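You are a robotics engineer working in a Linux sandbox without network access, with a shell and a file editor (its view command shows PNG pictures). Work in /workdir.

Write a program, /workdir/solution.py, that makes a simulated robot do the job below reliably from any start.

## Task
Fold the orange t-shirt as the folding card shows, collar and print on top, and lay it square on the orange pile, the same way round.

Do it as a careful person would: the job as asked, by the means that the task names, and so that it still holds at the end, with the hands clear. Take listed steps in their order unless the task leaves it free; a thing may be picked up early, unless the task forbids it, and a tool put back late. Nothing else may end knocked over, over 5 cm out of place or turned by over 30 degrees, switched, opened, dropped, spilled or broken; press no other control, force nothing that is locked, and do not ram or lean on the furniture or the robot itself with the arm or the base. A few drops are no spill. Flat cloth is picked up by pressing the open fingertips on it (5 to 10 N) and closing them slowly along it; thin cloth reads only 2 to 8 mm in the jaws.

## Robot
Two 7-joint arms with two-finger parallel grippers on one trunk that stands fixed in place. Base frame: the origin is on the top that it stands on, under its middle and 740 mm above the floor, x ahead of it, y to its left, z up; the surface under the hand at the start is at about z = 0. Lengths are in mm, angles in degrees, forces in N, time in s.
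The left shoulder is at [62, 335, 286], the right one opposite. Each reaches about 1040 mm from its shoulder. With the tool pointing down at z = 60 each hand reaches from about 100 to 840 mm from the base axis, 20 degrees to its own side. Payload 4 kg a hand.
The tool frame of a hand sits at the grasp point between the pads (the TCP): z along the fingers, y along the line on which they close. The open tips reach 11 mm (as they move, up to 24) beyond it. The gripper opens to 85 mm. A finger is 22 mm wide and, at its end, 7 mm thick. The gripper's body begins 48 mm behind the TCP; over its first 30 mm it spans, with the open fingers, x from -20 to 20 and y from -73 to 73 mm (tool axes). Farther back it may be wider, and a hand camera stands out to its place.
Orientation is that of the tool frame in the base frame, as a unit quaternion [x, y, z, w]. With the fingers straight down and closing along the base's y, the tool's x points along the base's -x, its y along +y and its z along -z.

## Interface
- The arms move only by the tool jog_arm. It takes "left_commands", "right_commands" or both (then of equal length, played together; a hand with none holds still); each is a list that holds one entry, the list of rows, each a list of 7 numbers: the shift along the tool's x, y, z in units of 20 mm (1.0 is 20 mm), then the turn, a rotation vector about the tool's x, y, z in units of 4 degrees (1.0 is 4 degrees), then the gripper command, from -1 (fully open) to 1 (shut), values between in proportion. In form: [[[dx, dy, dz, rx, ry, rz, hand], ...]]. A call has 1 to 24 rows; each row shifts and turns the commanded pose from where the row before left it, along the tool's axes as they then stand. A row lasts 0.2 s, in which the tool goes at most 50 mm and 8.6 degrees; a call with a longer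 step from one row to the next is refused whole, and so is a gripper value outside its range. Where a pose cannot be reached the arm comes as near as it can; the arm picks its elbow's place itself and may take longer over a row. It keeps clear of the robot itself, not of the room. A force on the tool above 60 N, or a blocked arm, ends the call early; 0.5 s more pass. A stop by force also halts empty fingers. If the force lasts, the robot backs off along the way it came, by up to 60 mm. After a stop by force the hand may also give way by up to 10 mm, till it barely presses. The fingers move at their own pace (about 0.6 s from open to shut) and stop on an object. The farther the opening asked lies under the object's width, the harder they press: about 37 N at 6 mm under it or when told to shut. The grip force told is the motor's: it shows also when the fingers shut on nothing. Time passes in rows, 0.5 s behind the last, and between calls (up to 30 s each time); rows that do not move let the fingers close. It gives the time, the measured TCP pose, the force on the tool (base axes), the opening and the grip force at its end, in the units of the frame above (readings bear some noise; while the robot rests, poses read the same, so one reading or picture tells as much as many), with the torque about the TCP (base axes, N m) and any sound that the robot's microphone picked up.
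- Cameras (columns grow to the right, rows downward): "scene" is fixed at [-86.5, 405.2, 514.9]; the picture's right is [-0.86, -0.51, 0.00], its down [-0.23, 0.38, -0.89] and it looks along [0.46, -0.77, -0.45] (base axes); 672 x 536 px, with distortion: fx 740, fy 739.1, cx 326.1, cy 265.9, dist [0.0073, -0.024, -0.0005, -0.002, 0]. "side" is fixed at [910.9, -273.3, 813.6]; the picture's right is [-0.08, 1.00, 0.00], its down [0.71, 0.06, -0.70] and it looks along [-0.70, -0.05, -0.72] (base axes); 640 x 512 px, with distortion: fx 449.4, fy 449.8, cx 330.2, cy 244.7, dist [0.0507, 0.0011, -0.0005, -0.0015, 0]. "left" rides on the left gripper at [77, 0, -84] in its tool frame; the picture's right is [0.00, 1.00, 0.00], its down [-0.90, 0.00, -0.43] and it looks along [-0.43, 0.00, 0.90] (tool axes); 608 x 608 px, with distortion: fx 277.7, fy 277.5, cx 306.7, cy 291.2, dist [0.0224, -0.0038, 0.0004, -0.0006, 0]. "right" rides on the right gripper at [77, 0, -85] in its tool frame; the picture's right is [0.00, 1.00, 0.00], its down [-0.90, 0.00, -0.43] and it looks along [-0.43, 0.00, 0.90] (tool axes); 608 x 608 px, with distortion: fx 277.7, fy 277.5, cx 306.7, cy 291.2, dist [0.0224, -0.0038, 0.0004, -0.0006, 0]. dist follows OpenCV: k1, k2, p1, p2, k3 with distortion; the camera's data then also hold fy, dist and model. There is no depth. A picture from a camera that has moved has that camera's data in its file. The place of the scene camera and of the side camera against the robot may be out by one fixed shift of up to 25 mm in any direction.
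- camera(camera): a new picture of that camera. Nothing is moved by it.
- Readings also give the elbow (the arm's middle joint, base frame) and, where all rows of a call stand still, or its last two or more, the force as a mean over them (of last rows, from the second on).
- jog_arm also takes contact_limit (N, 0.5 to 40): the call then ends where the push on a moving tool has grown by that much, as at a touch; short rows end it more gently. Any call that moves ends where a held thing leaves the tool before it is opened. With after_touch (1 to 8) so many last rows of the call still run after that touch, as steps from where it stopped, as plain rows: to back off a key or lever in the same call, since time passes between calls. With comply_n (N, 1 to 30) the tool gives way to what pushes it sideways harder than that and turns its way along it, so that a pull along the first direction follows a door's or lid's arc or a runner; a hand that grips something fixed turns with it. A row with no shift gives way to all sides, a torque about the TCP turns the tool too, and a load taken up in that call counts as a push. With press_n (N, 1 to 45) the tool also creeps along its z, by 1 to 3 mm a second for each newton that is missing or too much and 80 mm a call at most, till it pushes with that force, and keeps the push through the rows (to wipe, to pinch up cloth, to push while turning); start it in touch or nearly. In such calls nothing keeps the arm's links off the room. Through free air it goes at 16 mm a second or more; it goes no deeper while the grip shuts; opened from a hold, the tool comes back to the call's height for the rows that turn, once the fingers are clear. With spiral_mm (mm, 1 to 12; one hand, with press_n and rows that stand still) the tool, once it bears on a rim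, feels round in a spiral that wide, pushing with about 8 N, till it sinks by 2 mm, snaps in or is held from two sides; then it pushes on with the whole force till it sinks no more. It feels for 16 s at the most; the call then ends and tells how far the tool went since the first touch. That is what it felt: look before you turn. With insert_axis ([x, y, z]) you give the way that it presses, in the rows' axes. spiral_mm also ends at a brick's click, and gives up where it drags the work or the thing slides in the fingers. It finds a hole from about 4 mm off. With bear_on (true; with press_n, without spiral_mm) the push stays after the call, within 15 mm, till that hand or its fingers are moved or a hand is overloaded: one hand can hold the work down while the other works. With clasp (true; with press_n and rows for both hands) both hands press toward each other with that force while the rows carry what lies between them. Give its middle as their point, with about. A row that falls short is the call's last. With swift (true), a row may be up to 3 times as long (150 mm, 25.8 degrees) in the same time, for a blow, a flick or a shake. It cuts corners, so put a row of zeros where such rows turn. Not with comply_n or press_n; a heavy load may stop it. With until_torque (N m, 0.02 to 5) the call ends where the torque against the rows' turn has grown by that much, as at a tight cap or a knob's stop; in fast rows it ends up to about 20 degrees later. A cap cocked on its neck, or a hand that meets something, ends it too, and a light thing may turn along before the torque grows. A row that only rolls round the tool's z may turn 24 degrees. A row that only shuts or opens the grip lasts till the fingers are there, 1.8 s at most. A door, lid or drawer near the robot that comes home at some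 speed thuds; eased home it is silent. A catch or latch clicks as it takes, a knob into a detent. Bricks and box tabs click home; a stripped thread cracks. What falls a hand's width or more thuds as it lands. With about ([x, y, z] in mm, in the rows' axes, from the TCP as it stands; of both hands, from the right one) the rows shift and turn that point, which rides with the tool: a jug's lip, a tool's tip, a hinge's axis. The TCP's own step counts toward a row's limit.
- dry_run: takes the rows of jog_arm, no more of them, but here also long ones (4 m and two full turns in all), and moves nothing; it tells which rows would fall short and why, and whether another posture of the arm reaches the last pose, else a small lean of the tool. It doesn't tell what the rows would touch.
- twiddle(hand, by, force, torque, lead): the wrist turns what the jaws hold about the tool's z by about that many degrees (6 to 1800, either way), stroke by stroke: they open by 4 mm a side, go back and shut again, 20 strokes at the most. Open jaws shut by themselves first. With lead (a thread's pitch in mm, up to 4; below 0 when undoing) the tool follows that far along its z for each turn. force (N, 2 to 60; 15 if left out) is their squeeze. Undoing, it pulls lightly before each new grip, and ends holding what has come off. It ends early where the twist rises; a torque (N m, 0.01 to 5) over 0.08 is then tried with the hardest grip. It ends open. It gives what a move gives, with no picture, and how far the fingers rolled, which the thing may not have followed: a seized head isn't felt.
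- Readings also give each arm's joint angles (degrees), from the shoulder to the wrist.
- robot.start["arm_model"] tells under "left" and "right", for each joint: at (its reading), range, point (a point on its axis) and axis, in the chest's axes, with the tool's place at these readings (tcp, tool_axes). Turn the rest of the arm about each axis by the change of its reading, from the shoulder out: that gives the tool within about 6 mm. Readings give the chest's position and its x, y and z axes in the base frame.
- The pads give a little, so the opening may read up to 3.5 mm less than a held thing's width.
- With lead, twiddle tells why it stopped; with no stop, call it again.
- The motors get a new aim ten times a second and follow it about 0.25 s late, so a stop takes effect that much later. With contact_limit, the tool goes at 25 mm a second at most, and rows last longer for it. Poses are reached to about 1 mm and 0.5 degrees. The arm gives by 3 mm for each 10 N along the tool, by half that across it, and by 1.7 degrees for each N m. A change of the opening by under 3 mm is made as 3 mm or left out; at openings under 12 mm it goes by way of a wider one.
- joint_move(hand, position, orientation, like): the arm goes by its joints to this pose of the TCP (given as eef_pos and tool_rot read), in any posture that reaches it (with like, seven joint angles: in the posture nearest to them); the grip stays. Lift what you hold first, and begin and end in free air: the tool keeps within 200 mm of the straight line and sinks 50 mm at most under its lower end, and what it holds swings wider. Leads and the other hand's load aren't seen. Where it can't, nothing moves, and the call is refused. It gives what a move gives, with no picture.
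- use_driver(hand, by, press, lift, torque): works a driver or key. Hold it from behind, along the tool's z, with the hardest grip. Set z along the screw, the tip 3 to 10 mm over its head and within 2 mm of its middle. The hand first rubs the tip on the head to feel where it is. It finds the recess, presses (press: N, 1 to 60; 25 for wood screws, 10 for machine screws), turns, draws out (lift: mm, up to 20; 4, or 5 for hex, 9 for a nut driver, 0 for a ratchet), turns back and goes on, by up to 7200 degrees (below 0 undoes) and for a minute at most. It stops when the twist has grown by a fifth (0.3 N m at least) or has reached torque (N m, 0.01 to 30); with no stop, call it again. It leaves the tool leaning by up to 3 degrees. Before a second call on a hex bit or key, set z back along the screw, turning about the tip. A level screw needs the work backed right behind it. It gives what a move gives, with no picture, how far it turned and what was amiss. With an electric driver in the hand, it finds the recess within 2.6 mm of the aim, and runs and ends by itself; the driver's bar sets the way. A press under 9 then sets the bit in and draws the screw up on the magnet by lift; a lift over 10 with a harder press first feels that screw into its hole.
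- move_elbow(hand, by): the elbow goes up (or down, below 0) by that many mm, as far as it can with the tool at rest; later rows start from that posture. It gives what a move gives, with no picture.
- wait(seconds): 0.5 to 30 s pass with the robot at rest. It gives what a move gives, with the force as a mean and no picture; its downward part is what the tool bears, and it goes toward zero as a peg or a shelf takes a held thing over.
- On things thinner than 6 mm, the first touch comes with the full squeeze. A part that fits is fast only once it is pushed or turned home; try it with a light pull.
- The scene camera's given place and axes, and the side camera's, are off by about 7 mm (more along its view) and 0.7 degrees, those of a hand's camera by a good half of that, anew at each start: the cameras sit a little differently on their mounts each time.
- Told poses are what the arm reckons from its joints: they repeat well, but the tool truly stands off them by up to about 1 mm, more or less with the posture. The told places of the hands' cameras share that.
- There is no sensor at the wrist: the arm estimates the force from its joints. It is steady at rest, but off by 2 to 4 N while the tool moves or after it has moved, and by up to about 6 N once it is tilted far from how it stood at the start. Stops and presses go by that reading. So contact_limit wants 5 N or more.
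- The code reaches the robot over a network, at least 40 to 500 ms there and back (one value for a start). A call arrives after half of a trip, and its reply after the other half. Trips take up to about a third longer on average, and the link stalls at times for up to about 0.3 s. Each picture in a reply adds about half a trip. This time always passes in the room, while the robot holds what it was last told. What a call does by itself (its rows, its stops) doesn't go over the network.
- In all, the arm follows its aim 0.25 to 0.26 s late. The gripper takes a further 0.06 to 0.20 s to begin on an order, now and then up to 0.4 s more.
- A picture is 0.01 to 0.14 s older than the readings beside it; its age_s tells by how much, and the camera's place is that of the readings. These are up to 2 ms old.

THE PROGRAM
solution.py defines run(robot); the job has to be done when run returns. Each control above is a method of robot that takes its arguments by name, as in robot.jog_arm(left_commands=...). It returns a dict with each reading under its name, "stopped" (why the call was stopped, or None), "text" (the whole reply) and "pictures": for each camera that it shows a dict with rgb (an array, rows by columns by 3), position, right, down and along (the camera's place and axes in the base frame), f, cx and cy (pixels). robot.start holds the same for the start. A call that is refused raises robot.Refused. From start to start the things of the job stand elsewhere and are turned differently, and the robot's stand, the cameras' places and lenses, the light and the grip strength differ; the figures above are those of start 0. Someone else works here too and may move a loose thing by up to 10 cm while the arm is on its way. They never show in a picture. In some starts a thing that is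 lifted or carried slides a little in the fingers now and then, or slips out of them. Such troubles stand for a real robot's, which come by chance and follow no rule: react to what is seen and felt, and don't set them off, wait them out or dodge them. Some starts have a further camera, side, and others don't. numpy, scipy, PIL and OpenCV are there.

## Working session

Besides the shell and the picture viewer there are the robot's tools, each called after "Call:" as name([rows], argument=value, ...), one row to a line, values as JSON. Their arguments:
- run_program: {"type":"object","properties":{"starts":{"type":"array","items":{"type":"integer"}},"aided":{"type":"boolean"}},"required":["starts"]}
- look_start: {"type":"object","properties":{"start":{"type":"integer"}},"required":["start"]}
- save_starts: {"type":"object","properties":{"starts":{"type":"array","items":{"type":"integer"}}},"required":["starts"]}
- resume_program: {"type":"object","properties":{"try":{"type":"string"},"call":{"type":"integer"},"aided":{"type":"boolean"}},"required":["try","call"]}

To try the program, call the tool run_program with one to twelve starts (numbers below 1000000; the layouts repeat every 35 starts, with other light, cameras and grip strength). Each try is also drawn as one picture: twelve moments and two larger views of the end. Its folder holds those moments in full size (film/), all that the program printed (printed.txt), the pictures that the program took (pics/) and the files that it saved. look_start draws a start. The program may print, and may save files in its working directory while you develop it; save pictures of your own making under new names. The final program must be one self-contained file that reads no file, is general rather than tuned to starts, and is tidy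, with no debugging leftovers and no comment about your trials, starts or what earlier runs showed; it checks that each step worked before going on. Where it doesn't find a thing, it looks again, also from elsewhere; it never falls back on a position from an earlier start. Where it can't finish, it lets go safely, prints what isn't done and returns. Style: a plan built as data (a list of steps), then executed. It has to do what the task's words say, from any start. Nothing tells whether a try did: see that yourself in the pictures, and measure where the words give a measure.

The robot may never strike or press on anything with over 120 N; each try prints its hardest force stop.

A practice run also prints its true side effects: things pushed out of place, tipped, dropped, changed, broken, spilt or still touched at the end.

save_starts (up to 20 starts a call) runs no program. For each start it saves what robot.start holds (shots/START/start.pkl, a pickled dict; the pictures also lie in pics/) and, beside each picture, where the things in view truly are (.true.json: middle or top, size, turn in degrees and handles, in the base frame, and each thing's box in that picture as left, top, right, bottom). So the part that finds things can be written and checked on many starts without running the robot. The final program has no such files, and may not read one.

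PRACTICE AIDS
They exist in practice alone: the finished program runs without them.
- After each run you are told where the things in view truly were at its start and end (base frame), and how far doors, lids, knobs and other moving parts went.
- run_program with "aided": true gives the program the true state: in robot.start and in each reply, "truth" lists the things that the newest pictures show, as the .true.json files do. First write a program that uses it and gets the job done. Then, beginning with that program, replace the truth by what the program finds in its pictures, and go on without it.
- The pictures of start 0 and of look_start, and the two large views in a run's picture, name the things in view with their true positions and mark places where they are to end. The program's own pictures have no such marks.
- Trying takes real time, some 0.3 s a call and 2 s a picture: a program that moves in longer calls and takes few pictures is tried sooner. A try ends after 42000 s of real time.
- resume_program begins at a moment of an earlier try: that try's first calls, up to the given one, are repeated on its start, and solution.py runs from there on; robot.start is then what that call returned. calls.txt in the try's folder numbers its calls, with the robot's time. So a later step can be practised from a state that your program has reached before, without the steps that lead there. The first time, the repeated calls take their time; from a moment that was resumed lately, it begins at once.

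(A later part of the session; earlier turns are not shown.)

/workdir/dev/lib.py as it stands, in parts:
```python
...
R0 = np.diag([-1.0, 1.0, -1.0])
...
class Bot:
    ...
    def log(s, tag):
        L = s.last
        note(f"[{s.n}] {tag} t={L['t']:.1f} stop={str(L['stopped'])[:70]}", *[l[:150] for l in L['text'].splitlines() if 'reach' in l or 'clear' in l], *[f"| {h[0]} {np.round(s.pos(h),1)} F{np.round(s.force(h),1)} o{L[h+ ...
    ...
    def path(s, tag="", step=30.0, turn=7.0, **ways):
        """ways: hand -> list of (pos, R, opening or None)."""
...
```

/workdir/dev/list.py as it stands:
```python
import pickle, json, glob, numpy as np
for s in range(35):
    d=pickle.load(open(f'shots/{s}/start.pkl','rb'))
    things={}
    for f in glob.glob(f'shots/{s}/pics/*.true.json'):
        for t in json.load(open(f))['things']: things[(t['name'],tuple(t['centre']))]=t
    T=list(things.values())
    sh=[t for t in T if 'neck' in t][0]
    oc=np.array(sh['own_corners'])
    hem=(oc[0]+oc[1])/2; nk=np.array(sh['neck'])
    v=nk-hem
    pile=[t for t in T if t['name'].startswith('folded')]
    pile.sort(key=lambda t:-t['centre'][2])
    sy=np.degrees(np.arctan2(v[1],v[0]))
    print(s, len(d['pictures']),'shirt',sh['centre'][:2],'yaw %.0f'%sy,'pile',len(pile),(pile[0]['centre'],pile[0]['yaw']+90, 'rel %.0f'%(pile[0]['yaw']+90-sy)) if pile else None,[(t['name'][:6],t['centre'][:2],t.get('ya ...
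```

```bash
cd /workdir; cat dev/e5.py; cat dev/mk.py dev/geo.py dev/tops.py dev/last.py; python3 dev/list.py
```

```text
HEM = [(30, 6, 6), (30, 3, 3), (36, 5, 12), (26, 6, 15)]
FLIP = [("side", 45, 8, 8), ("side", 45, 8, 22), ("side", 35, 10, 22), ("side", 55, 8, 20), ("side", 45, 3, 3), ("side", 30, 14, 14),
        ("fold", 45, 8, 8), ("fold", 45, 8, 25), ("fold", 32, 10, 25), ("collar", 55, 5, 5), ("collar", 55, 5, 15), ("collar", 65, 4, 12)]
def run(robot):
    b = Bot(robot); t0 = time.time()
    k = KEY[tuple(robot.start["left_eef_pos"])]; note(k, HEM[k % 4], FLIP[k])
    hem, yaw = b.frame = shirt_frame(robot.start["truth"])
    u, v = heading(yaw), heading(yaw + 90)
    P = lambda a, c, z=0: hem + a * u + c * v + z * UP
    def look(name, a=190, z=280):
        b.path("look", step=48, left=[(b.pos("left") * [1, 1, 0] + [0, 60, 200],), (P(250, 330, 300), tool(yaw), 85)], right=[(b.pos("right") * [1, 1, 0] + [0, -40, 200],), (P(a, 0, z), tool(yaw), 85)])
        b.snap("right", name); brief(b)
    F = 99; bite = 26
    for side, hh, sh in ((-1, "left", "right"), (1, "right", "left")):
        G = {hh: dict(p=P(18, side * (165 - bite)), to=P(18, side * (2 * F - 165 + bite - 3)), out=side * v, R=tool(yaw), o=bite + 10, roll=2),
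             sh: dict(p=P(324, side * 228), to=P(324, side * (2 * F - 228 - 3)), out=side * v, R=tool(yaw), o=38, roll=2)}
        if side > 0: b.path("go", step=48, left=[(P(324, 228, 150),)], right=[(P(18, 0, 150),)])
        pinch(b, G); fold(b, G); release(b, G, dz=(k % 3) * 1.5); brief(b)
        if side < 0:
            b.path("go", step=48, left=[(P(150, 200, 150),)], right=[(P(324, -50, 150),)])
            sh_ = shirt_truth(b.last["truth"]); oc = np.array(sh_["own_corners"]); d = (oc[1] - P(0, 166.5)) / 2 + (np.array(sh_["neck"]) - P(434, 0)) / 2; d[2] = 0
            hem = hem + d; note("shift", d)
    look("strip")
    nl, nr, fl, fr = corners(b, yaw)
    hem = (nl + nr) / 2; d = (fl + fr) / 2 - hem; yaw = np.degrees(np.arctan2(d[1], d[0])); u, v = heading(yaw), heading(yaw + 90)
    b.path("go", step=48, left=[(P(100, 120, 200),)], right=[(P(100, -120, 200),)])
    spin(b, left=270, right=-270)
    bite, r0, r1 = HEM[k % 4]
    G = {h: dict(p=P(bite, s * 64), to=P(428 - bite, s * 64), out=-u, R=tool(yaw - s * 90), o=bite + 12, roll=r0, roll1=r1, end=7) for h, s in (("left", 1), ("right", -1))}
    pinch(b, G); b.snap("left"); b.snap("right"); brief(b)
    fold(b, G, n=14, low=18); b.snap("left"); b.snap("right"); brief(b)
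    release(b, G, o=24)
    b.path("go", step=48, left=[(P(300, 150, 200),)], right=[(P(300, -150, 200),)])
    spin(b, left=-270, right=270)
    look("packet", 290, 200)
    nl, nr, fl, fr = corners(b, yaw)
    c = (nl + nr + fl + fr) / 4; neck = np.array(shirt_truth(b.last["truth"])["neck"]) * [1, 1, 0]
    kind, bite, r0, r1 = FLIP[k]
    edge, out, R, span = {"side": ((nl + fl) / 2, v, tool(yaw), 185), "fold": ((nl + nr) / 2, -u, tool(yaw - 90), 222), "collar": (neck, u, tool(yaw - 90), 222)}[kind]
    b.path("go", step=48, left=[(P(200, 400, 200),)], right=[(edge + 150 * UP, R)])
    g = dict(p=edge - out * bite, out=out, R=R, o=bite + 14, roll=r0, roll1=r1, end=16, z=2)
    pinch(b, {"right": g}, n=6); b.snap("right"); b.snap("left"); brief(b)
    L = span - bite
    ax = np.cross(UP, out)
    top = g["p"] - out * L * 0.9 + UP * (L + 50)
    b.path("lift", step=30, right=[at_tip(g["p"] - out * L * 0.3 + UP * L * 0.6, turn(ax, r1 / 2) @ R, 0), at_tip(top - 60 * UP, R, 0), at_tip(top, R, 0)])
    for cam in ("right", "left", "scene", "side"): b.snap(cam)
    brief(b)
    note("wall", time.time() - t0)
import sys, pickle
# usage: mk.py exp.py starts...   -> solution.py with KEY: signature -> index
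exp=sys.argv[1]; starts=list(map(int,sys.argv[2:]))
key={tuple(pickle.load(open(f'shots/{s}/start.pkl','rb'))['left_eef_pos']):i for i,s in enumerate(starts)}
open('solution.py','w').write(open('dev/lib.py').read()+f'\nKEY={key!r}\n'+open(exp).read())
import pickle, json, glob, numpy as np, cv2
def project(pic, P):
    P=np.asarray(P,float); d=P-np.asarray(pic['position'])
    z=d@pic['along']; zz=np.maximum(z,1e-3)
    x=d@pic['right']/zz; y=d@pic['down']/zz
    k1,k2,p1,p2,k3=pic.get('dist',np.zeros(5))
    r2=np.minimum(x*x+y*y,4); g=1+k1*r2+k2*r2*r2+k3*r2**3
    u=pic['f']*(x*g+2*p1*x*y+p2*(r2+2*x*x))+pic['cx']; v=pic.get('fy',pic['f'])*(y*g+p1*(r2+2*y*y)+2*p2*x*y)+pic['cy']
    u=np.where(z>1,u,-1e4)
    return np.stack([u,v],-1)
def ortho(pic, centre, yaw, size, res=1.0, z=3):
    """up in picture = heading yaw"""
    h,w=int(size[0]/res),int(size[1]/res)
    a=(h/2-np.arange(h)-.5)*res; c=(w/2-np.arange(w)-.5)*res
    A,C=np.meshgrid(a,c,indexing='ij')
    cs,sn=np.cos(np.radians(yaw)),np.sin(np.radians(yaw))
    P=np.stack([centre[0]+A*cs-C*sn,centre[1]+A*sn+C*cs,np.full_like(A,z)],-1)
    uv=project(pic,P).astype(np.float32)
    return cv2.remap(pic['rgb'],uv[...,0],uv[...,1],cv2.INTER_CUBIC)
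def truth(s):
    things={}
    for f in glob.glob(f'/workdir/shots/{s}/pics/*.true.json'):
        for t in json.load(open(f))['things']: things[(t['name'],tuple(t['centre']))]=t
    return list(things.values())
def loadpic(path):
    p=json.load(open(path[:-4]+'.json')); p={k:(np.array(v) if isinstance(v,list) else v) for k,v in p.items()}
    p['rgb']=cv2.imread(path)[:,:,::-1].copy(); return p
import sys; sys.path.insert(0,'dev')
from geo import *
import re,os
# usage: tops.py run name cols  cx cy yaw h w res [z]
run,name,cols=sys.argv[1],sys.argv[2],int(sys.argv[3]); cx,cy,yaw,h,w,res=map(float,sys.argv[4:10]); z=float(sys.argv[10]) if len(sys.argv)>10 else 4
ims=[]
for d in sorted(glob.glob(f'runs/{run}_start*'),key=lambda d:int(d.split('start')[1])):
    if not os.path.exists(f'{d}/{name}.pkl'): continue
    p=pickle.load(open(f'{d}/{name}.pkl','rb'))
    im=ortho(p,(cx,cy),yaw,(h,w),res,z)[:,:,::-1].astype(float)
    g=im[...,2]; m=(im[...,2]>1.6*im[...,0])&(g>40)
    if m.any(): im=np.clip(im*170/np.median(g[m]),0,255)
    im=im.astype(np.uint8).copy()
    cv2.putText(im,d.split('start')[1],(5,20),0,0.7,(0,128,0),2); ims.append(im)
while len(ims)%cols: ims.append(np.zeros_like(ims[0]))
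cv2.imwrite('view/a.png',np.vstack([np.hstack(ims[i:i+cols]) for i in range(0,len(ims),cols)]))
import sys, glob, cv2, numpy as np, os
# usage: last.py run cols size starts(comma) cam:index ...   picture crops round the orange
run=sys.argv[1]; cols=int(sys.argv[2]); sz=int(sys.argv[3]); ims=[]
for s in sys.argv[4].split(','):
    for spec in sys.argv[5:]:
        c,i,*z=spec.split(':'); fs=sorted(glob.glob(f'runs/{run}_start{s}/pics/*_{c}.png'))
        try: f=fs[int(i)]
        except IndexError: ims.append(np.zeros((sz,sz,3),np.uint8)); continue
        im=cv2.imread(f)
        if z:
            r=int(z[0])//2
            if len(z)>1: x,y=int(z[1]),int(z[2])
            else:
                h=cv2.cvtColor(im,cv2.COLOR_BGR2HSV); m=(h[...,0]<20)&(h[...,1]>150)&(h[...,2]>40)
                n,lab,st,cen=cv2.connectedComponentsWithStats(m.astype(np.uint8))
                x,y=cen[1+np.argmax(st[1:,4])].astype(int) if n>1 else (300,300)
            x=np.clip(x,r,im.shape[1]-r); y=np.clip(y,r,im.shape[0]-r); im=im[y-r:y+r,x-r:x+r]
        im=(255*(im/255.)**0.85).astype(np.uint8)
        k=sz/max(im.shape[:2]); im=cv2.resize(im,None,fx=k,fy=k,interpolation=cv2.INTER_AREA if k<1 else cv2.INTER_CUBIC)
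        o=np.zeros((sz,sz,3),np.uint8); o[:im.shape[0],:im.shape[1]]=im[:sz,:sz]
        cv2.putText(o,s+' '+os.path.basename(f)[:-4],(5,18),0,0.55,(0,255,0),2); ims.append(o)
while len(ims)%cols: ims.append(np.zeros_like(ims[0]))
cv2.imwrite('view/a.png',np.vstack([np.hstack(ims[i:i+cols]) for i in range(0,len(ims),cols)]))
0 4 shirt [316.0, -56.0] yaw -13 pile 3 ([244.0, -477.0, 52.0], -2.0, 'rel 11') [('foldin', [561.0, -603.0], -87.0), ('tissue', [630.0, 370.0], -95.0)]
1 4 shirt [384.0, 25.0] yaw 6 pile 3 ([357.0, -449.0, 52.0], -28.0, 'rel -34') []
2 4 shirt [364.0, -50.0] yaw -8 pile 2 ([160.0, -528.0, 52.0], -7.0, 'rel 1') [('tissue', [630.0, 370.0], -95.0), ('foldin', [554.0, -590.0], -93.0)]
3 4 shirt [339.0, 24.0] yaw 39 pile 3 ([528.0, -450.0, 52.0], 17.0, 'rel -22') [('foldin', [866.0, -286.0], -40.0)]
4 4 shirt [270.0, -91.0] yaw 46 pile 3 ([396.0, -445.0, 52.0], 40.0, 'rel -6') [('foldin', [872.0, -356.0], -42.0)]
5 4 shirt [267.0, -74.0] yaw 53 pile 3 ([409.0, -448.0, 52.0], 64.0, 'rel 11') [('foldin', [798.0, -305.0], -43.0)]
6 4 shirt [261.0, -87.0] yaw 42 pile 3 ([420.0, -413.0, 52.0], 29.0, 'rel -13') [('foldin', [885.0, -314.0], -46.0)]
7 4 shirt [294.0, 18.0] yaw 61 pile 3 ([532.0, -405.0, 52.0], 49.0, 'rel -12') [('foldin', [819.0, -191.0], -43.0)]
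8 4 shirt [380.0, -46.0] yaw -12 pile 3 ([188.0, -517.0, 52.0], -7.0, 'rel 5') [('foldin', [577.0, -629.0], -87.0)]
9 4 shirt [432.0, 35.0] yaw -3 pile 3 ([295.0, -418.0, 52.0], -12.0, 'rel -9') [('tissue', [680.0, 470.0], -95.0)]
10 4 shirt [352.0, 28.0] yaw 47 pile 3 ([479.0, -467.0, 52.0], 58.0, 'rel 11') [('foldin', [843.0, -267.0], -45.0)]
11 4 shirt [290.0, -15.0] yaw 56 pile 3 ([510.0, -352.0, 52.0], 70.0, 'rel 14') [('foldin', [848.0, -252.0], -45.0)]
12 4 shirt [390.0, 6.0] yaw 4 pile 3 ([292.0, -399.0, 52.0], 8.0, 'rel 4') [('foldin', [633.0, -591.0], -96.0)]
13 4 shirt [352.0, 76.0] yaw 11 pile 3 ([272.0, -337.0, 52.0], -15.0, 'rel -26') [('tissue', [680.0, 520.0], -95.0), ('foldin', [608.0, -440.0], -85.0)]
14 4 shirt [348.0, -7.0] yaw 43 pile 3 ([440.0, -351.0, 52.0], 36.0, 'rel -7') [('foldin', [827.0, -222.0], -53.0)]
15 4 shirt [380.0, 92.0] yaw -7 pile 3 ([267.0, -327.0, 52.0], -5.0, 'rel 2') [('tissue', [680.0, 520.0], -95.0), ('foldin', [620.0, -456.0], -85.0)]
16 4 shirt [429.0, -88.0] yaw 7 pile 3 ([259.0, -509.0, 52.0], 16.0, 'rel 9') [('tissue', [680.0, 370.0], -95.0), ('foldin', [616.0, -618.0], -90.0)]
17 4 shirt [348.0, 52.0] yaw 7 pile 3 ([278.0, -424.0, 52.0], 7.0, 'rel -0') []
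18 4 shirt [460.0, -86.0] yaw 10 pile 3 ([277.0, -466.0, 52.0], -26.0, 'rel -36') [('foldin', [653.0, -601.0], -91.0), ('tissue', [680.0, 370.0], -95.0)]
19 4 shirt [373.0, 103.0] yaw 2 pile 3 ([313.0, -332.0, 52.0], 33.0, 'rel 31') [('tissue', [680.0, 520.0], -95.0)]
20 4 shirt [328.0, -106.0] yaw 29 pile 3 ([519.0, -477.0, 52.0], 65.0, 'rel 36') [('tissue', [254.0, 424.0], -50.0)]
21 4 shirt [307.0, -17.0] yaw 53 pile 3 ([449.0, -402.0, 52.0], 73.0, 'rel 20') [('foldin', [868.0, -284.0], -42.0)]
22 4 shirt [349.0, 75.0] yaw -8 pile 3 ([264.0, -324.0, 52.0], 20.0, 'rel 28') [('foldin', [599.0, -470.0], -91.0), ('tissue', [680.0, 520.0], -95.0)]
23 4 shirt [343.0, 41.0] yaw 39 pile 3 ([504.0, -470.0, 52.0], 61.0, 'rel 22') [('foldin', [826.0, -228.0], -41.0)]
24 4 shirt [428.0, 83.0] yaw -1 pile 3 ([301.0, -358.0, 52.0], -11.0, 'rel -10') [('tissue', [680.0, 520.0], -95.0)]
25 4 shirt [358.0, 36.0] yaw 36 pile 3 ([470.0, -414.0, 52.0], 46.0, 'rel 10') [('foldin', [826.0, -229.0], -50.0)]
26 4 shirt [333.0, -84.0] yaw -8 pile 0 None [('foldin', [589.0, -565.0], -94.0), ('tissue', [630.0, 370.0], -95.0)]
27 4 shirt [339.0, 21.0] yaw 48 pile 3 ([450.0, -359.0, 52.0], 79.0, 'rel 31') [('foldin', [858.0, -254.0], -51.0)]
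28 4 shirt [319.0, -7.0] yaw 58 pile 3 ([544.0, -382.0, 52.0], 26.0, 'rel -32') [('foldin', [856.0, -283.0], -48.0)]
29 4 shirt [294.0, -39.0] yaw 56 pile 3 ([490.0, -461.0, 52.0], 51.0, 'rel -5') [('foldin', [886.0, -248.0], -46.0)]
30 4 shirt [278.0, -82.0] yaw 45 pile 3 ([515.0, -462.0, 52.0], 72.0, 'rel 27') [('foldin', [842.0, -222.0], -50.0)]
31 4 shirt [342.0, 104.0] yaw -9 pile 2 ([277.0, -407.0, 52.0], -9.0, 'rel -0') [('tissue', [630.0, 520.0], -95.0), ('foldin', [577.0, -466.0], -92.0)]
32 4 shirt [417.0, -22.0] yaw -1 pile 3 ([302.0, -382.0, 52.0], -3.0, 'rel -2') []
33 4 shirt [419.0, -25.0] yaw -16 pile 3 ([272.0, -437.0, 52.0], -25.0, 'rel -9') []
34 4 shirt [290.0, -67.0] yaw 45 pile 3 ([533.0, -460.0, 52.0], 67.0, 'rel 22') [('foldin', [831.0, -224.0], -40.0)]
```

```bash
cd /workdir; ls start0/pics shots/9 shots/9/pics runs/010_start359 runs/010_start359/pics; cat runs/010_start359/calls.txt | cut -c1-200; python3 - <<'E'
import pickle,pprint
s=pickle.load(open('shots/9/start.pkl','rb'))
print(s.keys())
pprint.pprint(s['arm_model'],width=200,compact=True)
print(s['text'][:3000])
E
```

```text
runs/010_start359:
calls.txt
film
film.png
log.txt
packet.pkl
pics
printed.txt
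solution.py
strip.pkl

runs/010_start359/pics:
000_left.json
000_left.png
000_right.json
000_right.png
000_scene.json
000_scene.png
000_side.json
000_side.png
016_right.json
016_right.png
023_left.json
023_left.png
024_right.json
024_right.png
026_left.json
026_left.png
027_right.json
027_right.png
034_right.json
034_right.png
040_right.json
040_right.png
041_left.json
041_left.png
043_right.json
043_right.png
044_left.json
044_left.png
045_scene.json
045_scene.png
046_side.json
046_side.png

shots/9:
pics
start.pkl

shots/9/pics:
000_left.json
000_left.png
000_left.true.json
000_right.json
000_right.png
000_right.true.json
000_scene.json
000_scene.png
000_scene.true.json
000_side.json
000_side.png
000_side.true.json

start0/pics:
000_left.json
000_left.png
000_right.json
000_right.png
000_scene.json
000_scene.png
000_side.json
000_side.png
1 3.4 s jog_arm
2 10.4 s jog_arm
3 13.0 s jog_arm
4 14.9 s jog_arm
5 16.9 s jog_arm
6 19.0 s jog_arm
7 21.0 s jog_arm
8 28.0 s jog_arm
9 30.7 s jog_arm
10 32.7 s jog_arm
11 36.2 s jog_arm
12 36.3 s camera
13 39.1 s jog_arm
14 44.3 s jog_arm
15 48.3 s jog_arm
16 51.0 s jog_arm
17 51.0 s camera
18 51.2 s camera
19 54.9 s jog_arm
20 55.0 s camera
21 55.1 s camera
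22 57.1 s jog_arm
23 59.5 s jog_arm
24 64.7 s jog_arm
25 67.3 s jog_arm
26 67.3 s camera
27 71.3 s jog_arm
28 72.7 s jog_arm
29 80.1 s jog_arm
30 80.2 s camera
31 80.3 s camera
32 83.0 s jog_arm
33 83.0 s camera
34 83.2 s camera
35 83.3 s camera
36 83.5 s camera
dict_keys(['stopped', 'text', 't', 'left_eef_pos', 'left_tool_rot', 'left_force', 'left_ft_torque', 'left_opening', 'left_finger_force', 'left_joint angles', 'left_elbow', 'right_eef_pos', 'right_tool_rot', 'right_force', 'right_ft_torque', 'right_opening', 'right_finger_force', 'right_joint angles', 'right_elbow', 'chest position', 'chest axes', 'pictures', 'arm_model'])
{'left': {'at': [-23.5, 36.0, -68.69, 81.25, 33.37, 84.95, 135.92],
          'axis': [[0.0, 0.0, -1.0], [-0.3987, 0.9171, 0.0], [0.5391, 0.2344, 0.809], [0.5463, 0.6338, -0.5476], [0.7156, -0.6929, -0.0881], [0.6956, 0.7184, 0.0004], [0.0002, 0.0003, -1.0]],
          'point': [[60.0, 330.0, -128.3], [57.9, 334.9, 0.0], [168.7, 390.1, 170.2], [278.6, 435.4, 343.9], [424.3, 286.9, 329.0], [500.0, 213.4, 319.7], [499.9, 213.3, 152.3]],
          'range': [[-175.0, 175.0], [-126.0, 126.0], [-175.0, 175.0], [2.0, 145.0], [-175.0, 175.0], [-117.0, 117.0], [-175.0, 175.0]],
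          'slides': [False, False, False, False, False, False, False],
          'tcp': [499.9, 213.3, 10.2],
          'tool_axes': [[-1.0, 0.0, -0.0002], [0.0, 1.0, 0.0003], [0.0002, 0.0003, -1.0]]},
 'right': {'at': [-6.93, 20.27, -43.86, 90.82, 14.42, 74.74, 141.0],
           'axis': [[0.0, 0.0, 1.0], [0.1206, 0.9927, 0.0], [-0.3439, 0.0418, -0.9381], [-0.5583, 0.7942, 0.2401], [-0.75, -0.6068, 0.2632], [-0.629, 0.7774, -0.0002], [-0.0002, 0.0002, 1.0]],
           'point': [[60.0, -330.0, -128.3], [59.4, -335.3, 0.0], [130.9, -350.5, 197.4], [199.7, -354.2, 396.3], [352.5, -222.6, 342.9], [431.8, -158.2, 315.0], [431.8, -158.1, 147.6]],
           'range': [[-175.0, 175.0], [-126.0, 126.0], [-175.0, 175.0], [2.0, 145.0], [-175.0, 175.0], [-117.0, 117.0], [-175.0, 175.0]],
           'slides': [False, False, False, False, False, False, False],
           'tcp': [431.8, -158.2, 5.5],
           'tool_axes': [[-1.0, 0.0005, -0.0002], [0.0005, 1.0, -0.0002], [0.0002, -0.0002, -1.0]]}}
t: 0.0
left_eef_pos: [499.9, 213.0, 296.1]
left_tool_rot: [0.0, 1.0, 0.0, 0.0]
left_force: [0.0, 0.0, 0.0]
left_ft_torque: [0.0, 0.0, 0.0]
left_opening: 85.3
left_finger_force: 0.0
left_joint angles: [-23.5, 36.0, -68.7, 81.3, 33.4, 85.0, 135.9]
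left_elbow: [278.8, 435.1, 629.9]
right_eef_pos: [431.7, -158.1, 291.4]
right_tool_rot: [0.0, 1.0, 0.0, 0.0]
right_force: [0.0, 0.0, 0.0]
right_ft_torque: [0.0, 0.0, 0.0]
right_opening: 85.3
right_finger_force: 0.1
right_joint angles: [-6.9, 20.3, -43.9, 90.8, 14.4, 74.7, 141.0]
right_elbow: [200.0, -354.0, 682.1]
chest position: [-0.2, 0.1, 285.8]
chest axes: [[1.0, -0.0002, 0.0], [0.0002, 1.0, 0.0], [0.0, 0.0, 1.0]]
```

View /workdir/start0/pics/000_side.png

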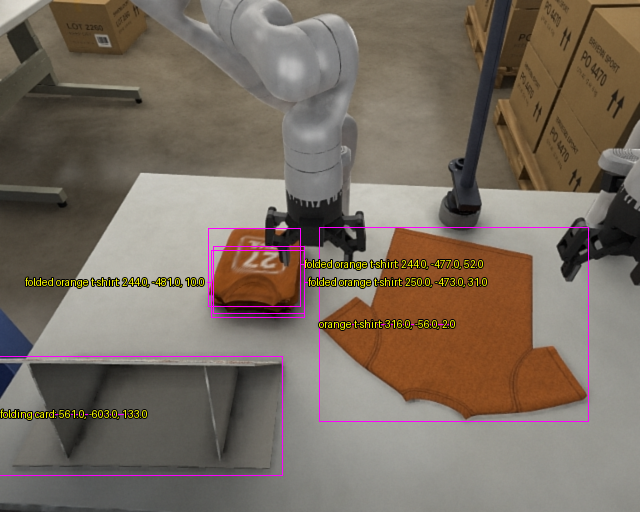

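View /workdir/runs/010_start359/film.png

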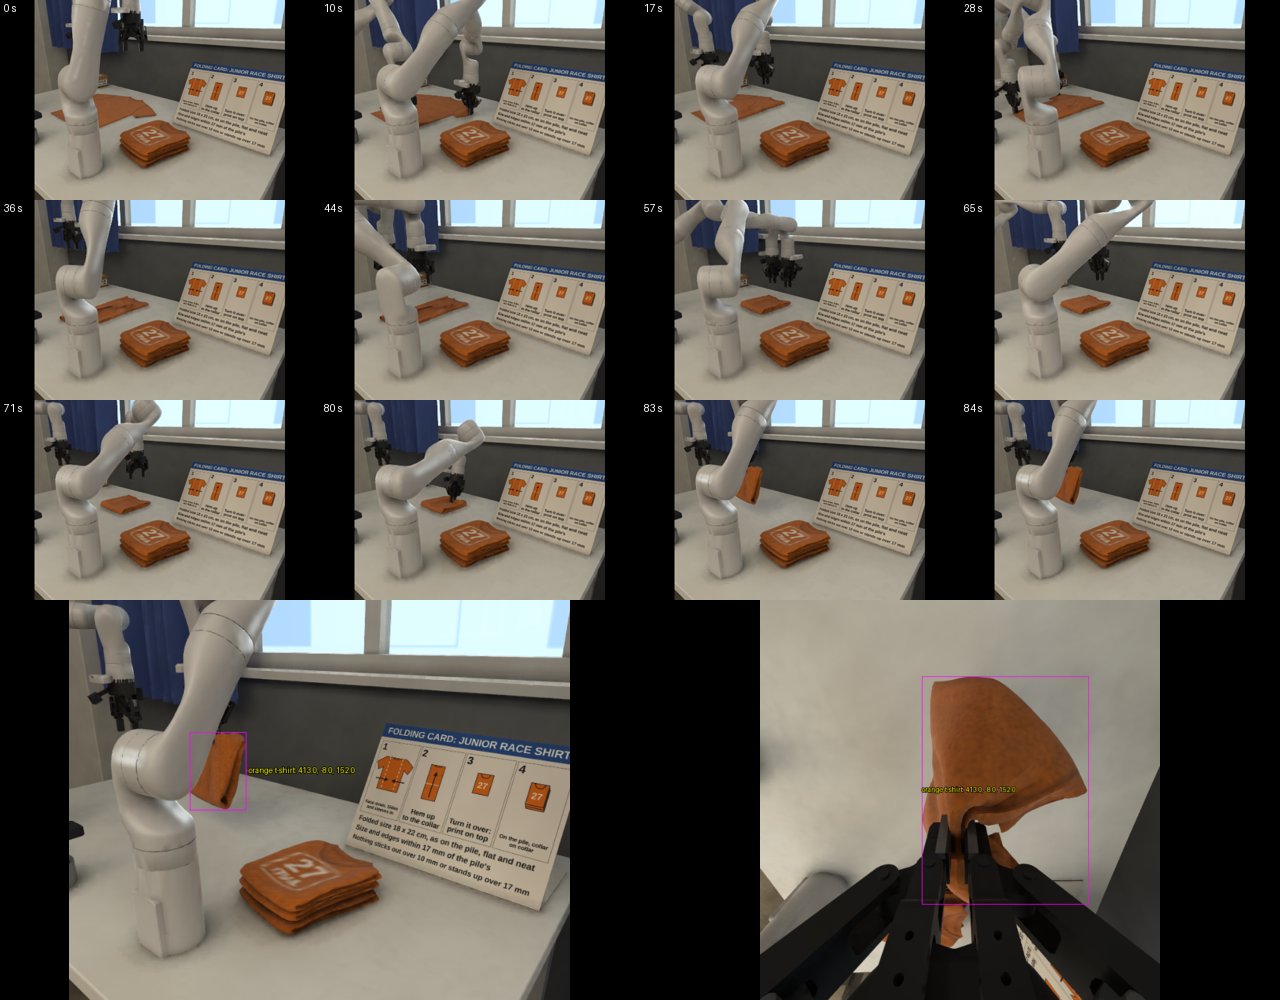

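```bash
cd /workdir; cut -c1-260 runs/010_start359/log.txt | grep -v TRUTH | sed 's/F\[[^]]*\]//g' | head -40; grep TRUTH runs/010_start359/log.txt | cut -c1-520 | tail -4
```

```text
10 (36, 5, 12) ('collar', 55, 5, 15)
[1] jog_arm over (10.1s) t=3.4 stop=None | l [ 210.8 -113.4   24.5]  o36.0 g0.2 j[ 48  52 -39  98  43  48  76] | r [ 512.3 -217.2   24.5]  o38.0 g0.1 j[ -8  48 -32 102  35  40 134]
[2] jog_arm close (230.4s) t=10.4 stop=None | l [213.  -97.3  25.8]  o2.3 g13.0 j[ 46  50 -39 102  44  46  74] | r [ 515.  -200.2   26. ]  o3.6 g11.2 j[ -6  49 -32 101  35  40 133]
[3] jog_arm fold (77.9s) t=13.0 stop=None | l [215.8  -9.8  31.6]  o2.3 g13.5 j[ 39  43 -38 119  47  35  73] | r [525.8  63.5  31.7]  o3.6 g11.1 j[ 25  61 -32  67  32  60 117]
[4] jog_arm release (41.9s) t=14.9 stop=None | l [218.4  46.6 106. ]  o19.6 g0.1 j[ 24  31 -50 124  37  42  84] | r [527.4 119.3 108.3]  o20.4 g0.0 j[ 32  60 -33  52  30  75 119]
[5] jog_arm go (1.7s) t=16.9 stop=None | l [360.2 238.5 150.2]  o19.6 g0.1 j[-30  27 -62 122  32  49 131] | r [522.7 -19.9 149.3]  o20.4 g0.1 j[ 15  46 -36  75  28  67 124]
shift [-2.18626105 -4.41869914  0.        ]
[6] jog_arm go (2.5s) t=19.0 stop=None | l [533.  253.2 149.6]  o19.6 g0.0 j[-22  44 -53  92  38  64 142] | r [216.6  39.4 151.7]  o20.4 g0.1 j[ 38  30 -40 108  24  52  87]
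[7] jog_arm over (11.8s) t=21.0 stop=None | l [534.  273.8  24.3]  o38.7 g0.2 j[-22  54 -45  99  48  48 138] | r [223.6 198.4  24.5]  o36.0 g0.6 j[ 57  56 -30  80  32  55  82]
[8] jog_arm close (212.0s) t=28.0 stop=None | l [534.7 255.1  25.8]  o3.2 g8.1 j[-20  54 -45  99  48  47 135] | r [223.3 184.   26.2]  o3.6 g13.8 j[ 56  55 -30  84  32  52  81]
[9] jog_arm fold (84.2s) t=30.7 stop=None | l [520.   -7.9  30.4]  o3.2 g8.2 j[ 15  60 -43  77  43  59 117] | r [219.2  93.6  29.3]  o3.2 g13.0 j[ 50  46 -30 104  34  40  78]
[10] jog_arm release (57.2s) t=32.7 stop=None | l [517.6 -63.2 107.1]  o20.4 g0.0 j[ 22  58 -45  65  39  71 119] | r [217.   37.7 105.8]  o20.4 g0.0 j[ 41  34 -38 111  29  45  83]
[11] jog_arm look (3.6s) t=36.2 stop=None | l [464.5 357.8 300.7]  o85.2 g0.0 j[-47  26 -64  90  24  79 163] | r [389.2  31.4 279.2]  o85.2 g0.0 j[ 23  32 -43  76  22  80 112]
[13] jog_arm go (2.6s) t=39.1 stop=None | l [302.5 123.1 200.5]  o85.2 g0.0 j[ -9  20 -63 116  22  57 118] | r [ 289.4 -116.5  198.7]  o85.2 g0.1 j[  4  14 -46 118  12  54 120]
[14] jog_arm spin (5.4s) t=44.3 stop=None | l [301.2 122.5 200.4]  o85.2 g0.0 j[104  33  94 120 -36  67 -82] | r [ 289.6 -116.3  198.8]  o85.2 g0.1 j[104  49 107 120 -47  82 -73]
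[15] jog_arm over (14.0s) t=48.3 stop=None | l [208.5  71.2  24.8]  o48.0 g0.2 j[  84   34   26  137  -48   13 -102] | r [202.5 -57.9  24.9]  o48.4 g0.4 j[108  46  59 136 -70  36 -88]
[16] jog_arm close (94.4s) t=51.0 stop=stopped in row 7 (right hand): the arm was blocked (forearm on the rob | l [227.3  70.4  26.7]  o6.8 g20.2 j[  88   34   26  139  -50    5 -104] | r [223.5 -54.3  27.4]  o6.8 g19.1 j[110  46
[19] jog_arm fold (117.7s) t=54.9 stop=None | l [590.6  50.8  41.8]  o6.8 g20.3 j[ 42  57  30  72 -29  59 -96] | r [582.7 -76.6  42. ]  o6.8 g18.7 j[ 52  63  56  77 -53  68 -84]
[22] jog_arm release (50.0s) t=57.1 stop=None | l [648.3  48.  116.2]  o23.7 g0.0 j[ 37  58  32  51 -27  76 -99] | r [641.1 -79.6 116.9]  o23.7 g0.1 j[ 45  62  59  58 -50  82 -91]
[23] jog_arm go (2.5s) t=59.5 stop=None | l [504.4 141.7 200.6]  o23.7 g0.1 j[ 45  31  35  89 -19  65 -93] | r [ 488.  -158.   199.7]  o23.7 g0.1 j[ 62  40  68  94 -38  73 -79]
[24] jog_arm spin (4.8s) t=64.7 stop=None | l [502.6 141.9 200.1]  o23.7 g0.1 j[-16  56 -82  87  55  85 115] | r [ 487.1 -157.9  199.9]  o23.7 g0.1 j[-19  54 -84  91  54  84 109]
[25] jog_arm look (2.6s) t=67.3 stop=None | l [464.6 324.4 300.7]  o84.8 g0.1 j[-46  48 -98  90  48  96 135] | r [486.9  -8.9 199.3]  o84.8 g0.0 j[  4  57 -77  75  55  88 102]
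[27] jog_arm go (3.3s) t=71.3 stop=None | l [416.3 395.7 199.1]  o84.8 g0.0 j[-61  56 -98 110  55  86 134] | r [619.2 -19.5 150.8]  o84.8 g0.0 j[ 11  63 -56  51  48  85  36]
[28] jog_arm over (9.5s) t=72.7 stop=None | l [416.2 395.7 199.1]  o84.8 g0.0 j[-61  56 -98 110  55  86 134] | r [600.5 -19.5  21.5]  o69.2 g0.5 j[ 10  73 -54  56  50  76  34]
[29] jog_arm close (204.1s) t=80.1 stop=None | l [416.2 395.8 199.2]  o84.8 g0.1 j[-61  56 -98 110  55  86 134] | r [579.3 -16.8  27.5]  o8.8 g11.0 j[ 11  76 -56  46  44  86  40]
[32] jog_arm lift (56.4s) t=83.0 stop=None | l [416.2 395.8 199.1]  o84.8 g0.0 j[-61  56 -98 110  55  86 134] | r [415.   -9.  237.2]  o8.1 g8.9 j[  7  41 -64  84  37  79  14]
wall 1340.5858120918274
   TRUTH own [[379, -78, 41], [396, 7, 47], [334, -90, 14], [338, 9, 8]] corners [[418, 43, 2], [227, 57, 7], [222, -132, 11], [411, -136, 4]] neck [422, -46, 2] top 47.0 open 0.27 {'centre': [515.0, -8.0, 12.0]}
   TRUTH own [[435, -75, 2], [437, 0, 6], [334, -90, 14], [338, 9, 8]] corners [[437, 52, 11], [228, 57, 7], [222, -132, 10], [436, -129, 6]] neck [422, -46, 2] top 31.0 open 0.29 {'centre': [518.0, -9.0, 11.0]}
   TRUTH own [[397, -60, 1], [419, -18, 4], [336, -88, 14], [340, 11, 8]] corners [[439, 33, 8], [230, 58, 9], [225, -130, 14], [409, -127, 11]] neck [377, -43, 6] top 33.0 open 0.25 {'centre': [517.0, -8.0, 11.0]}
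   TRUTH own [[235, -60, 201], [253, -49, 205], [200, -88, 175], [225, 6, 169]] corners [[284, 5, 198], [191, 53, 78], [162, -128, 88], [244, -126, 205]] neck [218, -43, 215] top 237.0 open 0.12 {'centre': [414.0, -8.0, 151.0]}
```

```bash
cd /workdir; python3 dev/last.py 010 4 400 359,324,394 right:-1 left:-1:300 scene:-1:260 side:-1:260
```

```text
(no output)
```

View /workdir/view/a.png

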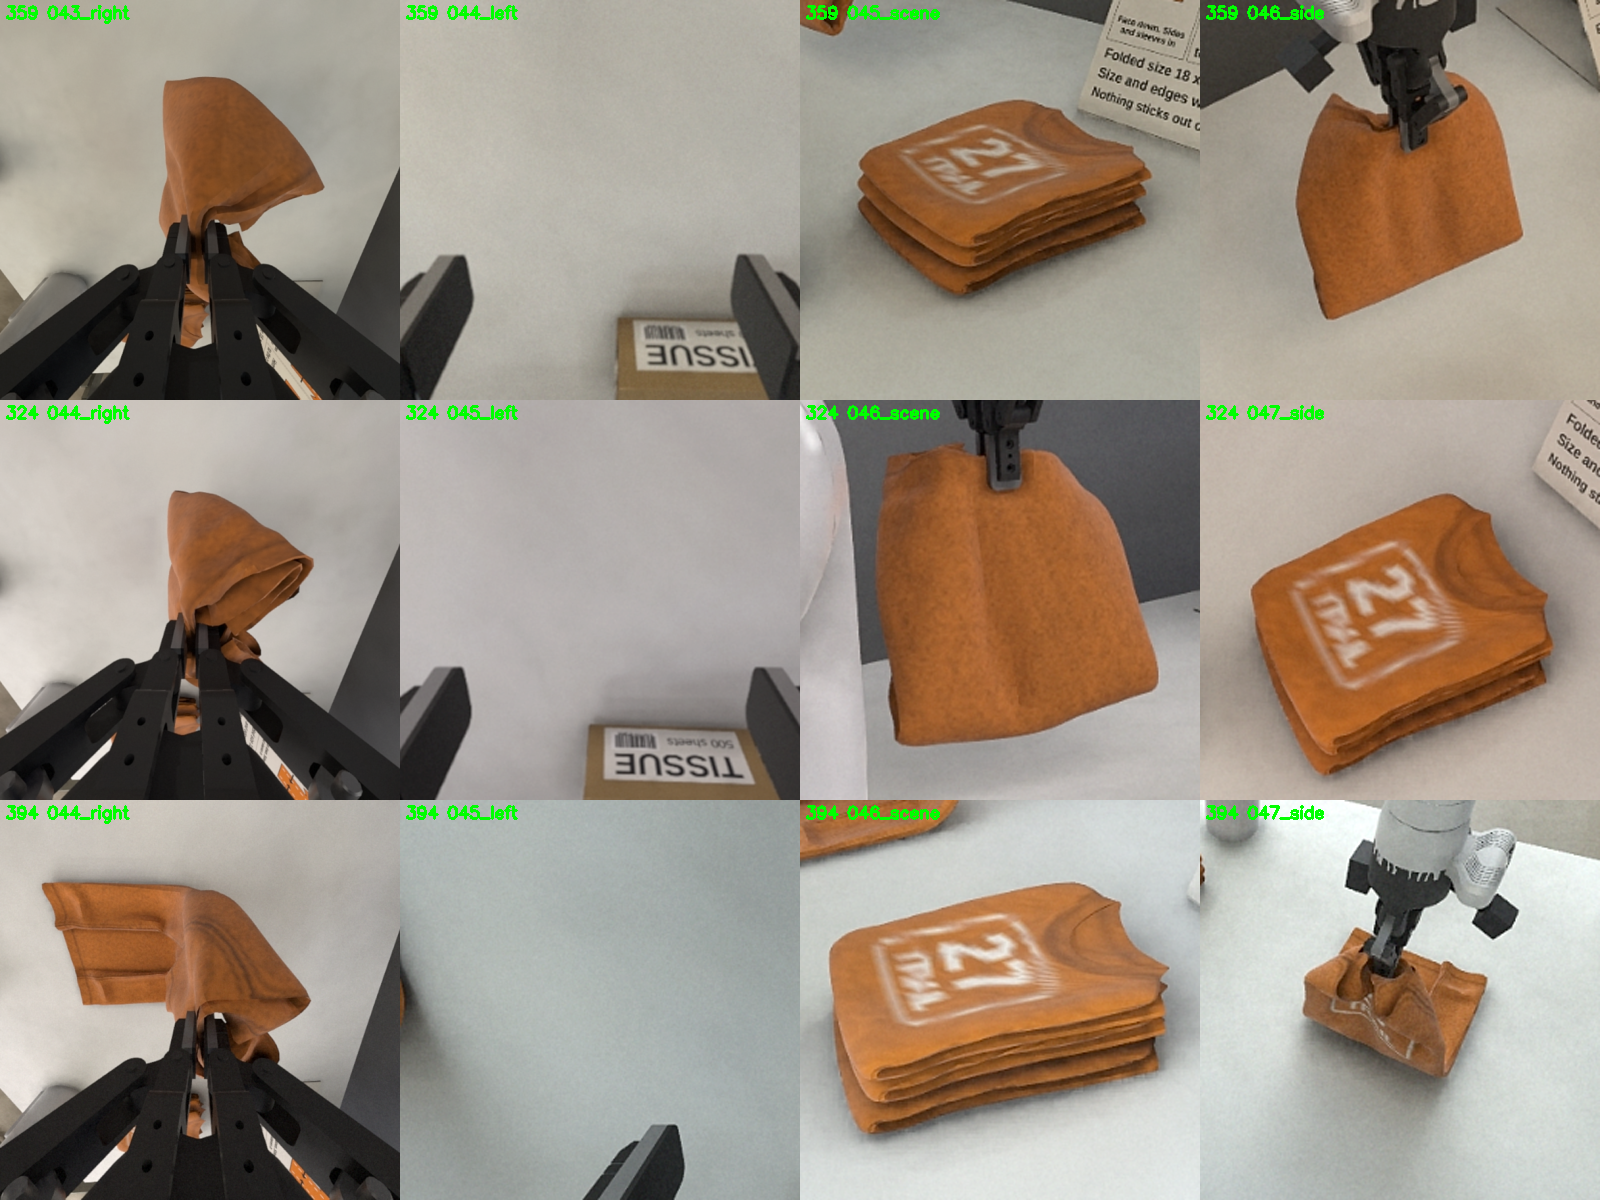

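```bash
cd /workdir; cat > dev/kin.py <<'E'
import numpy as np
from scipy.spatial.transform import Rotation as Rot
def rodr(a, t):
    K = np.array([[0, -a[2], a[1]], [a[2], 0, -a[0]], [-a[1], a[0], 0]])
    return np.eye(3) + np.sin(t) * K + (1 - np.cos(t)) * K @ K
class Arm:
    def __init__(s, start, h):
        m = start["arm_model"][h]; C = np.array(start["chest axes"]).T; c = np.array(start["chest position"])
        s.q0 = np.array(m["at"], float); s.lim = np.array(m["range"], float)
        s.ax = np.array(m["axis"]) @ C.T; s.ax /= np.linalg.norm(s.ax, axis=1)[:, None]
        s.pt = np.array(m["point"]) @ C.T + c; s.tcp = C @ m["tcp"] + c; s.R = C @ np.array(m["tool_axes"]).T
    def fk(s, q):
        R, t = np.eye(3), np.zeros(3); ax, pt = [], []
        for a, p, d in zip(s.ax, s.pt, np.radians(q - s.q0)):
            ax.append(R @ a); pt.append(R @ p + t)
            Q = rodr(a, d); t = t + R @ (p - Q @ p); R = R @ Q
        return R @ s.tcp + t, R @ s.R, np.array(ax), np.array(pt)
    def jac(s, q):
        p, R, ax, pt = s.fk(q)
        return p, R, np.vstack([np.cross(ax, p - pt).T, ax.T])
E
python3 - <<'E'
import sys,pickle,re; sys.path.insert(0,'dev')
from kin import *
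st=pickle.load(open('shots/359/start.pkl','rb'))
A={h:Arm(st,h) for h in('left','right')}
L=[]
for l in open('runs/010_start359/log.txt'):
    js=re.findall(r' j\[([^\]]*)\]',l)
    if len(js)==2: L.append((l[:24],[np.array(j.split(),float) for j in js]))
prev=[np.array(st[h+'_joint angles']) for h in A]
for tag,js in L:
    for h,q0,q1 in zip(A,prev,js):
        a=A[h]; p0,R0,_,_=a.fk(q0); p1,R1,_,_=a.fk(q1)
        rv=Rot.from_matrix(R1@R0.T).as_rotvec()
        if 'spin' in tag: rv=rv*(1-2*np.pi/np.linalg.norm(rv))
        q=q0.copy(); N=100
        for i in range(1,N+1):
            pt=p0+(p1-p0)*i/N; Rt=Rot.from_rotvec(rv*i/N).as_matrix()@R0
            for _ in range(2):
                p,R,J=a.jac(q); e=np.r_[pt-p,Rot.from_matrix(Rt@R.T).as_rotvec()]
                q=q+np.degrees(np.linalg.pinv(J)@e)
        if np.abs(q1-q0).max()>3: print(tag,h[0],q0.astype(int),q1.astype(int),np.round(q-q1).astype(int))
    prev=js
E
```

```text
[1] jog_arm over (10.1s) l [-29  28 -59  90  25  75 146] [ 48  52 -39  98  43  48  76] [0 0 0 0 0 0 0]
[1] jog_arm over (10.1s) r [-17  15 -49  88  12  80 146] [ -8  48 -32 102  35  40 134] [0 0 0 0 0 0 0]
[2] jog_arm close (230.4 l [ 48  52 -39  98  43  48  76] [ 46  50 -39 102  44  46  74] [ 0  0  1  0 -1  0  0]
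[3] jog_arm fold (77.9s) l [ 46  50 -39 102  44  46  74] [ 39  43 -38 119  47  35  73] [ 0  0 -1  0  1  0 -1]
[3] jog_arm fold (77.9s) r [ -6  49 -32 101  35  40 133] [ 25  61 -32  67  32  60 117] [ 1  0  2  0 -2  0  1]
[4] jog_arm release (41. l [ 39  43 -38 119  47  35  73] [ 24  31 -50 124  37  42  84] [0 0 1 0 0 0 0]
[4] jog_arm release (41. r [ 25  61 -32  67  32  60 117] [ 32  60 -33  52  30  75 119] [0 0 0 0 0 0 0]
[5] jog_arm go (1.7s) t= l [ 24  31 -50 124  37  42  84] [-30  27 -62 122  32  49 131] [0 0 0 0 0 0 0]
[5] jog_arm go (1.7s) t= r [ 32  60 -33  52  30  75 119] [ 15  46 -36  75  28  67 124] [0 0 0 0 0 0 0]
[6] jog_arm go (2.5s) t= l [-30  27 -62 122  32  49 131] [-22  44 -53  92  38  64 142] [0 0 0 0 0 0 0]
[6] jog_arm go (2.5s) t= r [ 15  46 -36  75  28  67 124] [ 38  30 -40 108  24  52  87] [0 0 1 0 0 0 0]
[7] jog_arm over (11.8s) l [-22  44 -53  92  38  64 142] [-22  54 -45  99  48  48 138] [0 0 0 0 0 0 0]
[7] jog_arm over (11.8s) r [ 38  30 -40 108  24  52  87] [ 57  56 -30  80  32  55  82] [ 0  0 -1  0  1  0  0]
[8] jog_arm close (212.0 r [ 57  56 -30  80  32  55  82] [ 56  55 -30  84  32  52  81] [0 0 0 0 0 0 0]
[9] jog_arm fold (84.2s) l [-20  54 -45  99  48  47 135] [ 15  60 -43  77  43  59 117] [ 0  0 -1  0  1  0  0]
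[9] jog_arm fold (84.2s) r [ 56  55 -30  84  32  52  81] [ 50  46 -30 104  34  40  78] [0 0 0 0 0 0 0]
[10] jog_arm release (57 l [ 15  60 -43  77  43  59 117] [ 22  58 -45  65  39  71 119] [0 0 0 0 0 0 0]
[10] jog_arm release (57 r [ 50  46 -30 104  34  40  78] [ 41  34 -38 111  29  45  83] [ 1  0  1  0 -1  0  1]
[11] jog_arm look (3.6s) l [ 22  58 -45  65  39  71 119] [-47  26 -64  90  24  79 163] [0 0 0 0 0 0 0]
[11] jog_arm look (3.6s) r [ 41  34 -38 111  29  45  83] [ 23  32 -43  76  22  80 112] [0 0 0 0 0 0 0]
[13] jog_arm go (2.6s) t l [-47  26 -64  90  24  79 163] [ -9  20 -63 116  22  57 118] [0 0 0 0 0 0 0]
[13] jog_arm go (2.6s) t r [ 23  32 -43  76  22  80 112] [  4  14 -46 118  12  54 120] [-1  0 -2  0  1  0 -1]
[14] jog_arm spin (5.4s) l [ -9  20 -63 116  22  57 118] [104  33  94 120 -36  67 -82] [ -74  -23 -105   -2   39  -14  -49]
[14] jog_arm spin (5.4s) r [  4  14 -46 118  12  54 120] [104  49 107 120 -47  82 -73] [ -64  -40 -111   -2   48  -30  -63]
[15] jog_arm over (14.0s l [104  33  94 120 -36  67 -82] [  84   34   26  137  -48   13 -102] [ 26  17  42   1 -29  30  31]
[15] jog_arm over (14.0s r [104  49 107 120 -47  82 -73] [108  46  59 136 -70  36 -88] [10 25 30  0 -8 35 11]
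[16] jog_arm close (94.4 l [  84   34   26  137  -48   13 -102] [  88   34   26  139  -50    5 -104] [0 0 0 0 0 0 0]
[16] jog_arm close (94.4 r [108  46  59 136 -70  36 -88] [110  46  59 137 -75  29 -86] [0 0 1 0 0 1 0]
[19] jog_arm fold (117.7 l [  88   34   26  139  -50    5 -104] [ 42  57  30  72 -29  59 -96] [ 2  1  4  0 -4  1  2]
[19] jog_arm fold (117.7 r [110  46  59 137 -75  29 -86] [ 52  63  56  77 -53  68 -84] [ 1  1  2  0 -2  1  1]
[22] jog_arm release (50 l [ 42  57  30  72 -29  59 -96] [ 37  58  32  51 -27  76 -99] [0 0 0 0 0 0 0]
[22] jog_arm release (50 r [ 52  63  56  77 -53  68 -84] [ 45  62  59  58 -50  82 -91] [ 0  0 -1  0  1  0  0]
[23] jog_arm go (2.5s) t l [ 37  58  32  51 -27  76 -99] [ 45  31  35  89 -19  65 -93] [ 1  0  1  0 -1  0  1]
[23] jog_arm go (2.5s) t r [ 45  62  59  58 -50  82 -91] [ 62  40  68  94 -38  73 -79] [ 0  1  1  0 -1  1  1]
[24] jog_arm spin (4.8s) l [ 45  31  35  89 -19  65 -93] [-16  56 -82  87  55  85 115] [ 19 -23  50   1 -37 -21  29]
[24] jog_arm spin (4.8s) r [ 62  40  68  94 -38  73 -79] [-19  54 -84  91  54  84 109] [ 41 -28  84   2 -55 -23  47]
[25] jog_arm look (2.6s) l [-16  56 -82  87  55  85 115] [-46  48 -98  90  48  96 135] [ 0  0 -1  0  0  0  0]
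[25] jog_arm look (2.6s) r [-19  54 -84  91  54  84 109] [  4  57 -77  75  55  88 102] [0 0 0 0 0 0 0]
[27] jog_arm go (3.3s) t l [-46  48 -98  90  48  96 135] [-61  56 -98 110  55  86 134] [0 0 0 0 0 0 0]
[27] jog_arm go (3.3s) t r [  4  57 -77  75  55  88 102] [ 11  63 -56  51  48  85  36] [ 0  0 -1  0  1  0  0]
[28] jog_arm over (9.5s) r [ 11  63 -56  51  48  85  36] [ 10  73 -54  56  50  76  34] [0 0 0 0 0 0 0]
[29] jog_arm close (204. r [ 10  73 -54  56  50  76  34] [ 11  76 -56  46  44  86  40] [ 0  0 -1  0  1  0  0]
[32] jog_arm lift (56.4s r [ 11  76 -56  46  44  86  40] [  7  41 -64  84  37  79  14] [ 0  1 -1  0  1  0 -1]
```

```bash
cd /workdir; python3 - <<'E'
import cv2,numpy as np,glob
ims=[]
for s,c in ((4,'scene'),(4,'side'),(7,'scene'),(7,'side'),(20,'scene'),(20,'side'),(28,'scene'),(28,'side'),(18,'scene'),(18,'side'),(22,'scene'),(22,'side')):
    f=f'shots/{s}/pics/000_{c}.png'; im=cv2.imread(f)
    if im is None: im=np.zeros((400,500,3),np.uint8)
    im=cv2.resize(im,(500,400),interpolation=cv2.INTER_AREA); cv2.putText(im,f'{s} {c}',(5,20),0,0.7,(0,255,0),2); ims.append(im)
cv2.imwrite('view/a.png',np.vstack([np.hstack(ims[i:i+4]) for i in (0,4,8)]))
E
cat dev/map.py
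```

```text
import sys; sys.path.insert(0,'dev')
from geo import *
ims=[]
for s in range(35):
    d=pickle.load(open(f'shots/{s}/start.pkl','rb'))
    res=5.0
    im=ortho(d['pictures']['side'],(350,-100),0,(1300,1400),res)[:,:,::-1].copy()
    px=lambda p:(int(140-(p[1]+100)/res),int(130-(p[0]-350)/res))
    for y in (330,-330):
        cv2.circle(im,px((60,y)),int(243/res),(255,0,0),1); cv2.circle(im,px((60,y)),int(46/res),(255,0,0),1)
    cv2.circle(im,px((0,0)),2,(0,0,255),-1)
    for t in truth(s):
        if 'size' in t:
            a=np.radians(t['yaw']); e1=np.array([np.cos(a),np.sin(a)]); e2=np.array([-e1[1],e1[0]])
            c=np.array(t['centre'][:2]); pts=[px(c+i*e1*t['size'][0]/2+j*e2*t['size'][1]/2) for i,j in((1,1),(1,-1),(-1,-1),(-1,1))]
            cv2.polylines(im,[np.array(pts)],True,(0,255,0),1)
        else:
            cv2.polylines(im,[np.array([px(p) for p in t['own_corners']])],True,(0,255,255),1)
    cv2.putText(im,str(s),(5,20),0,0.7,(0,255,0),2); ims.append(im)
cv2.imwrite('view/a.png',np.vstack([np.hstack(ims[i:i+7]) for i in range(0,35,7)]))
```

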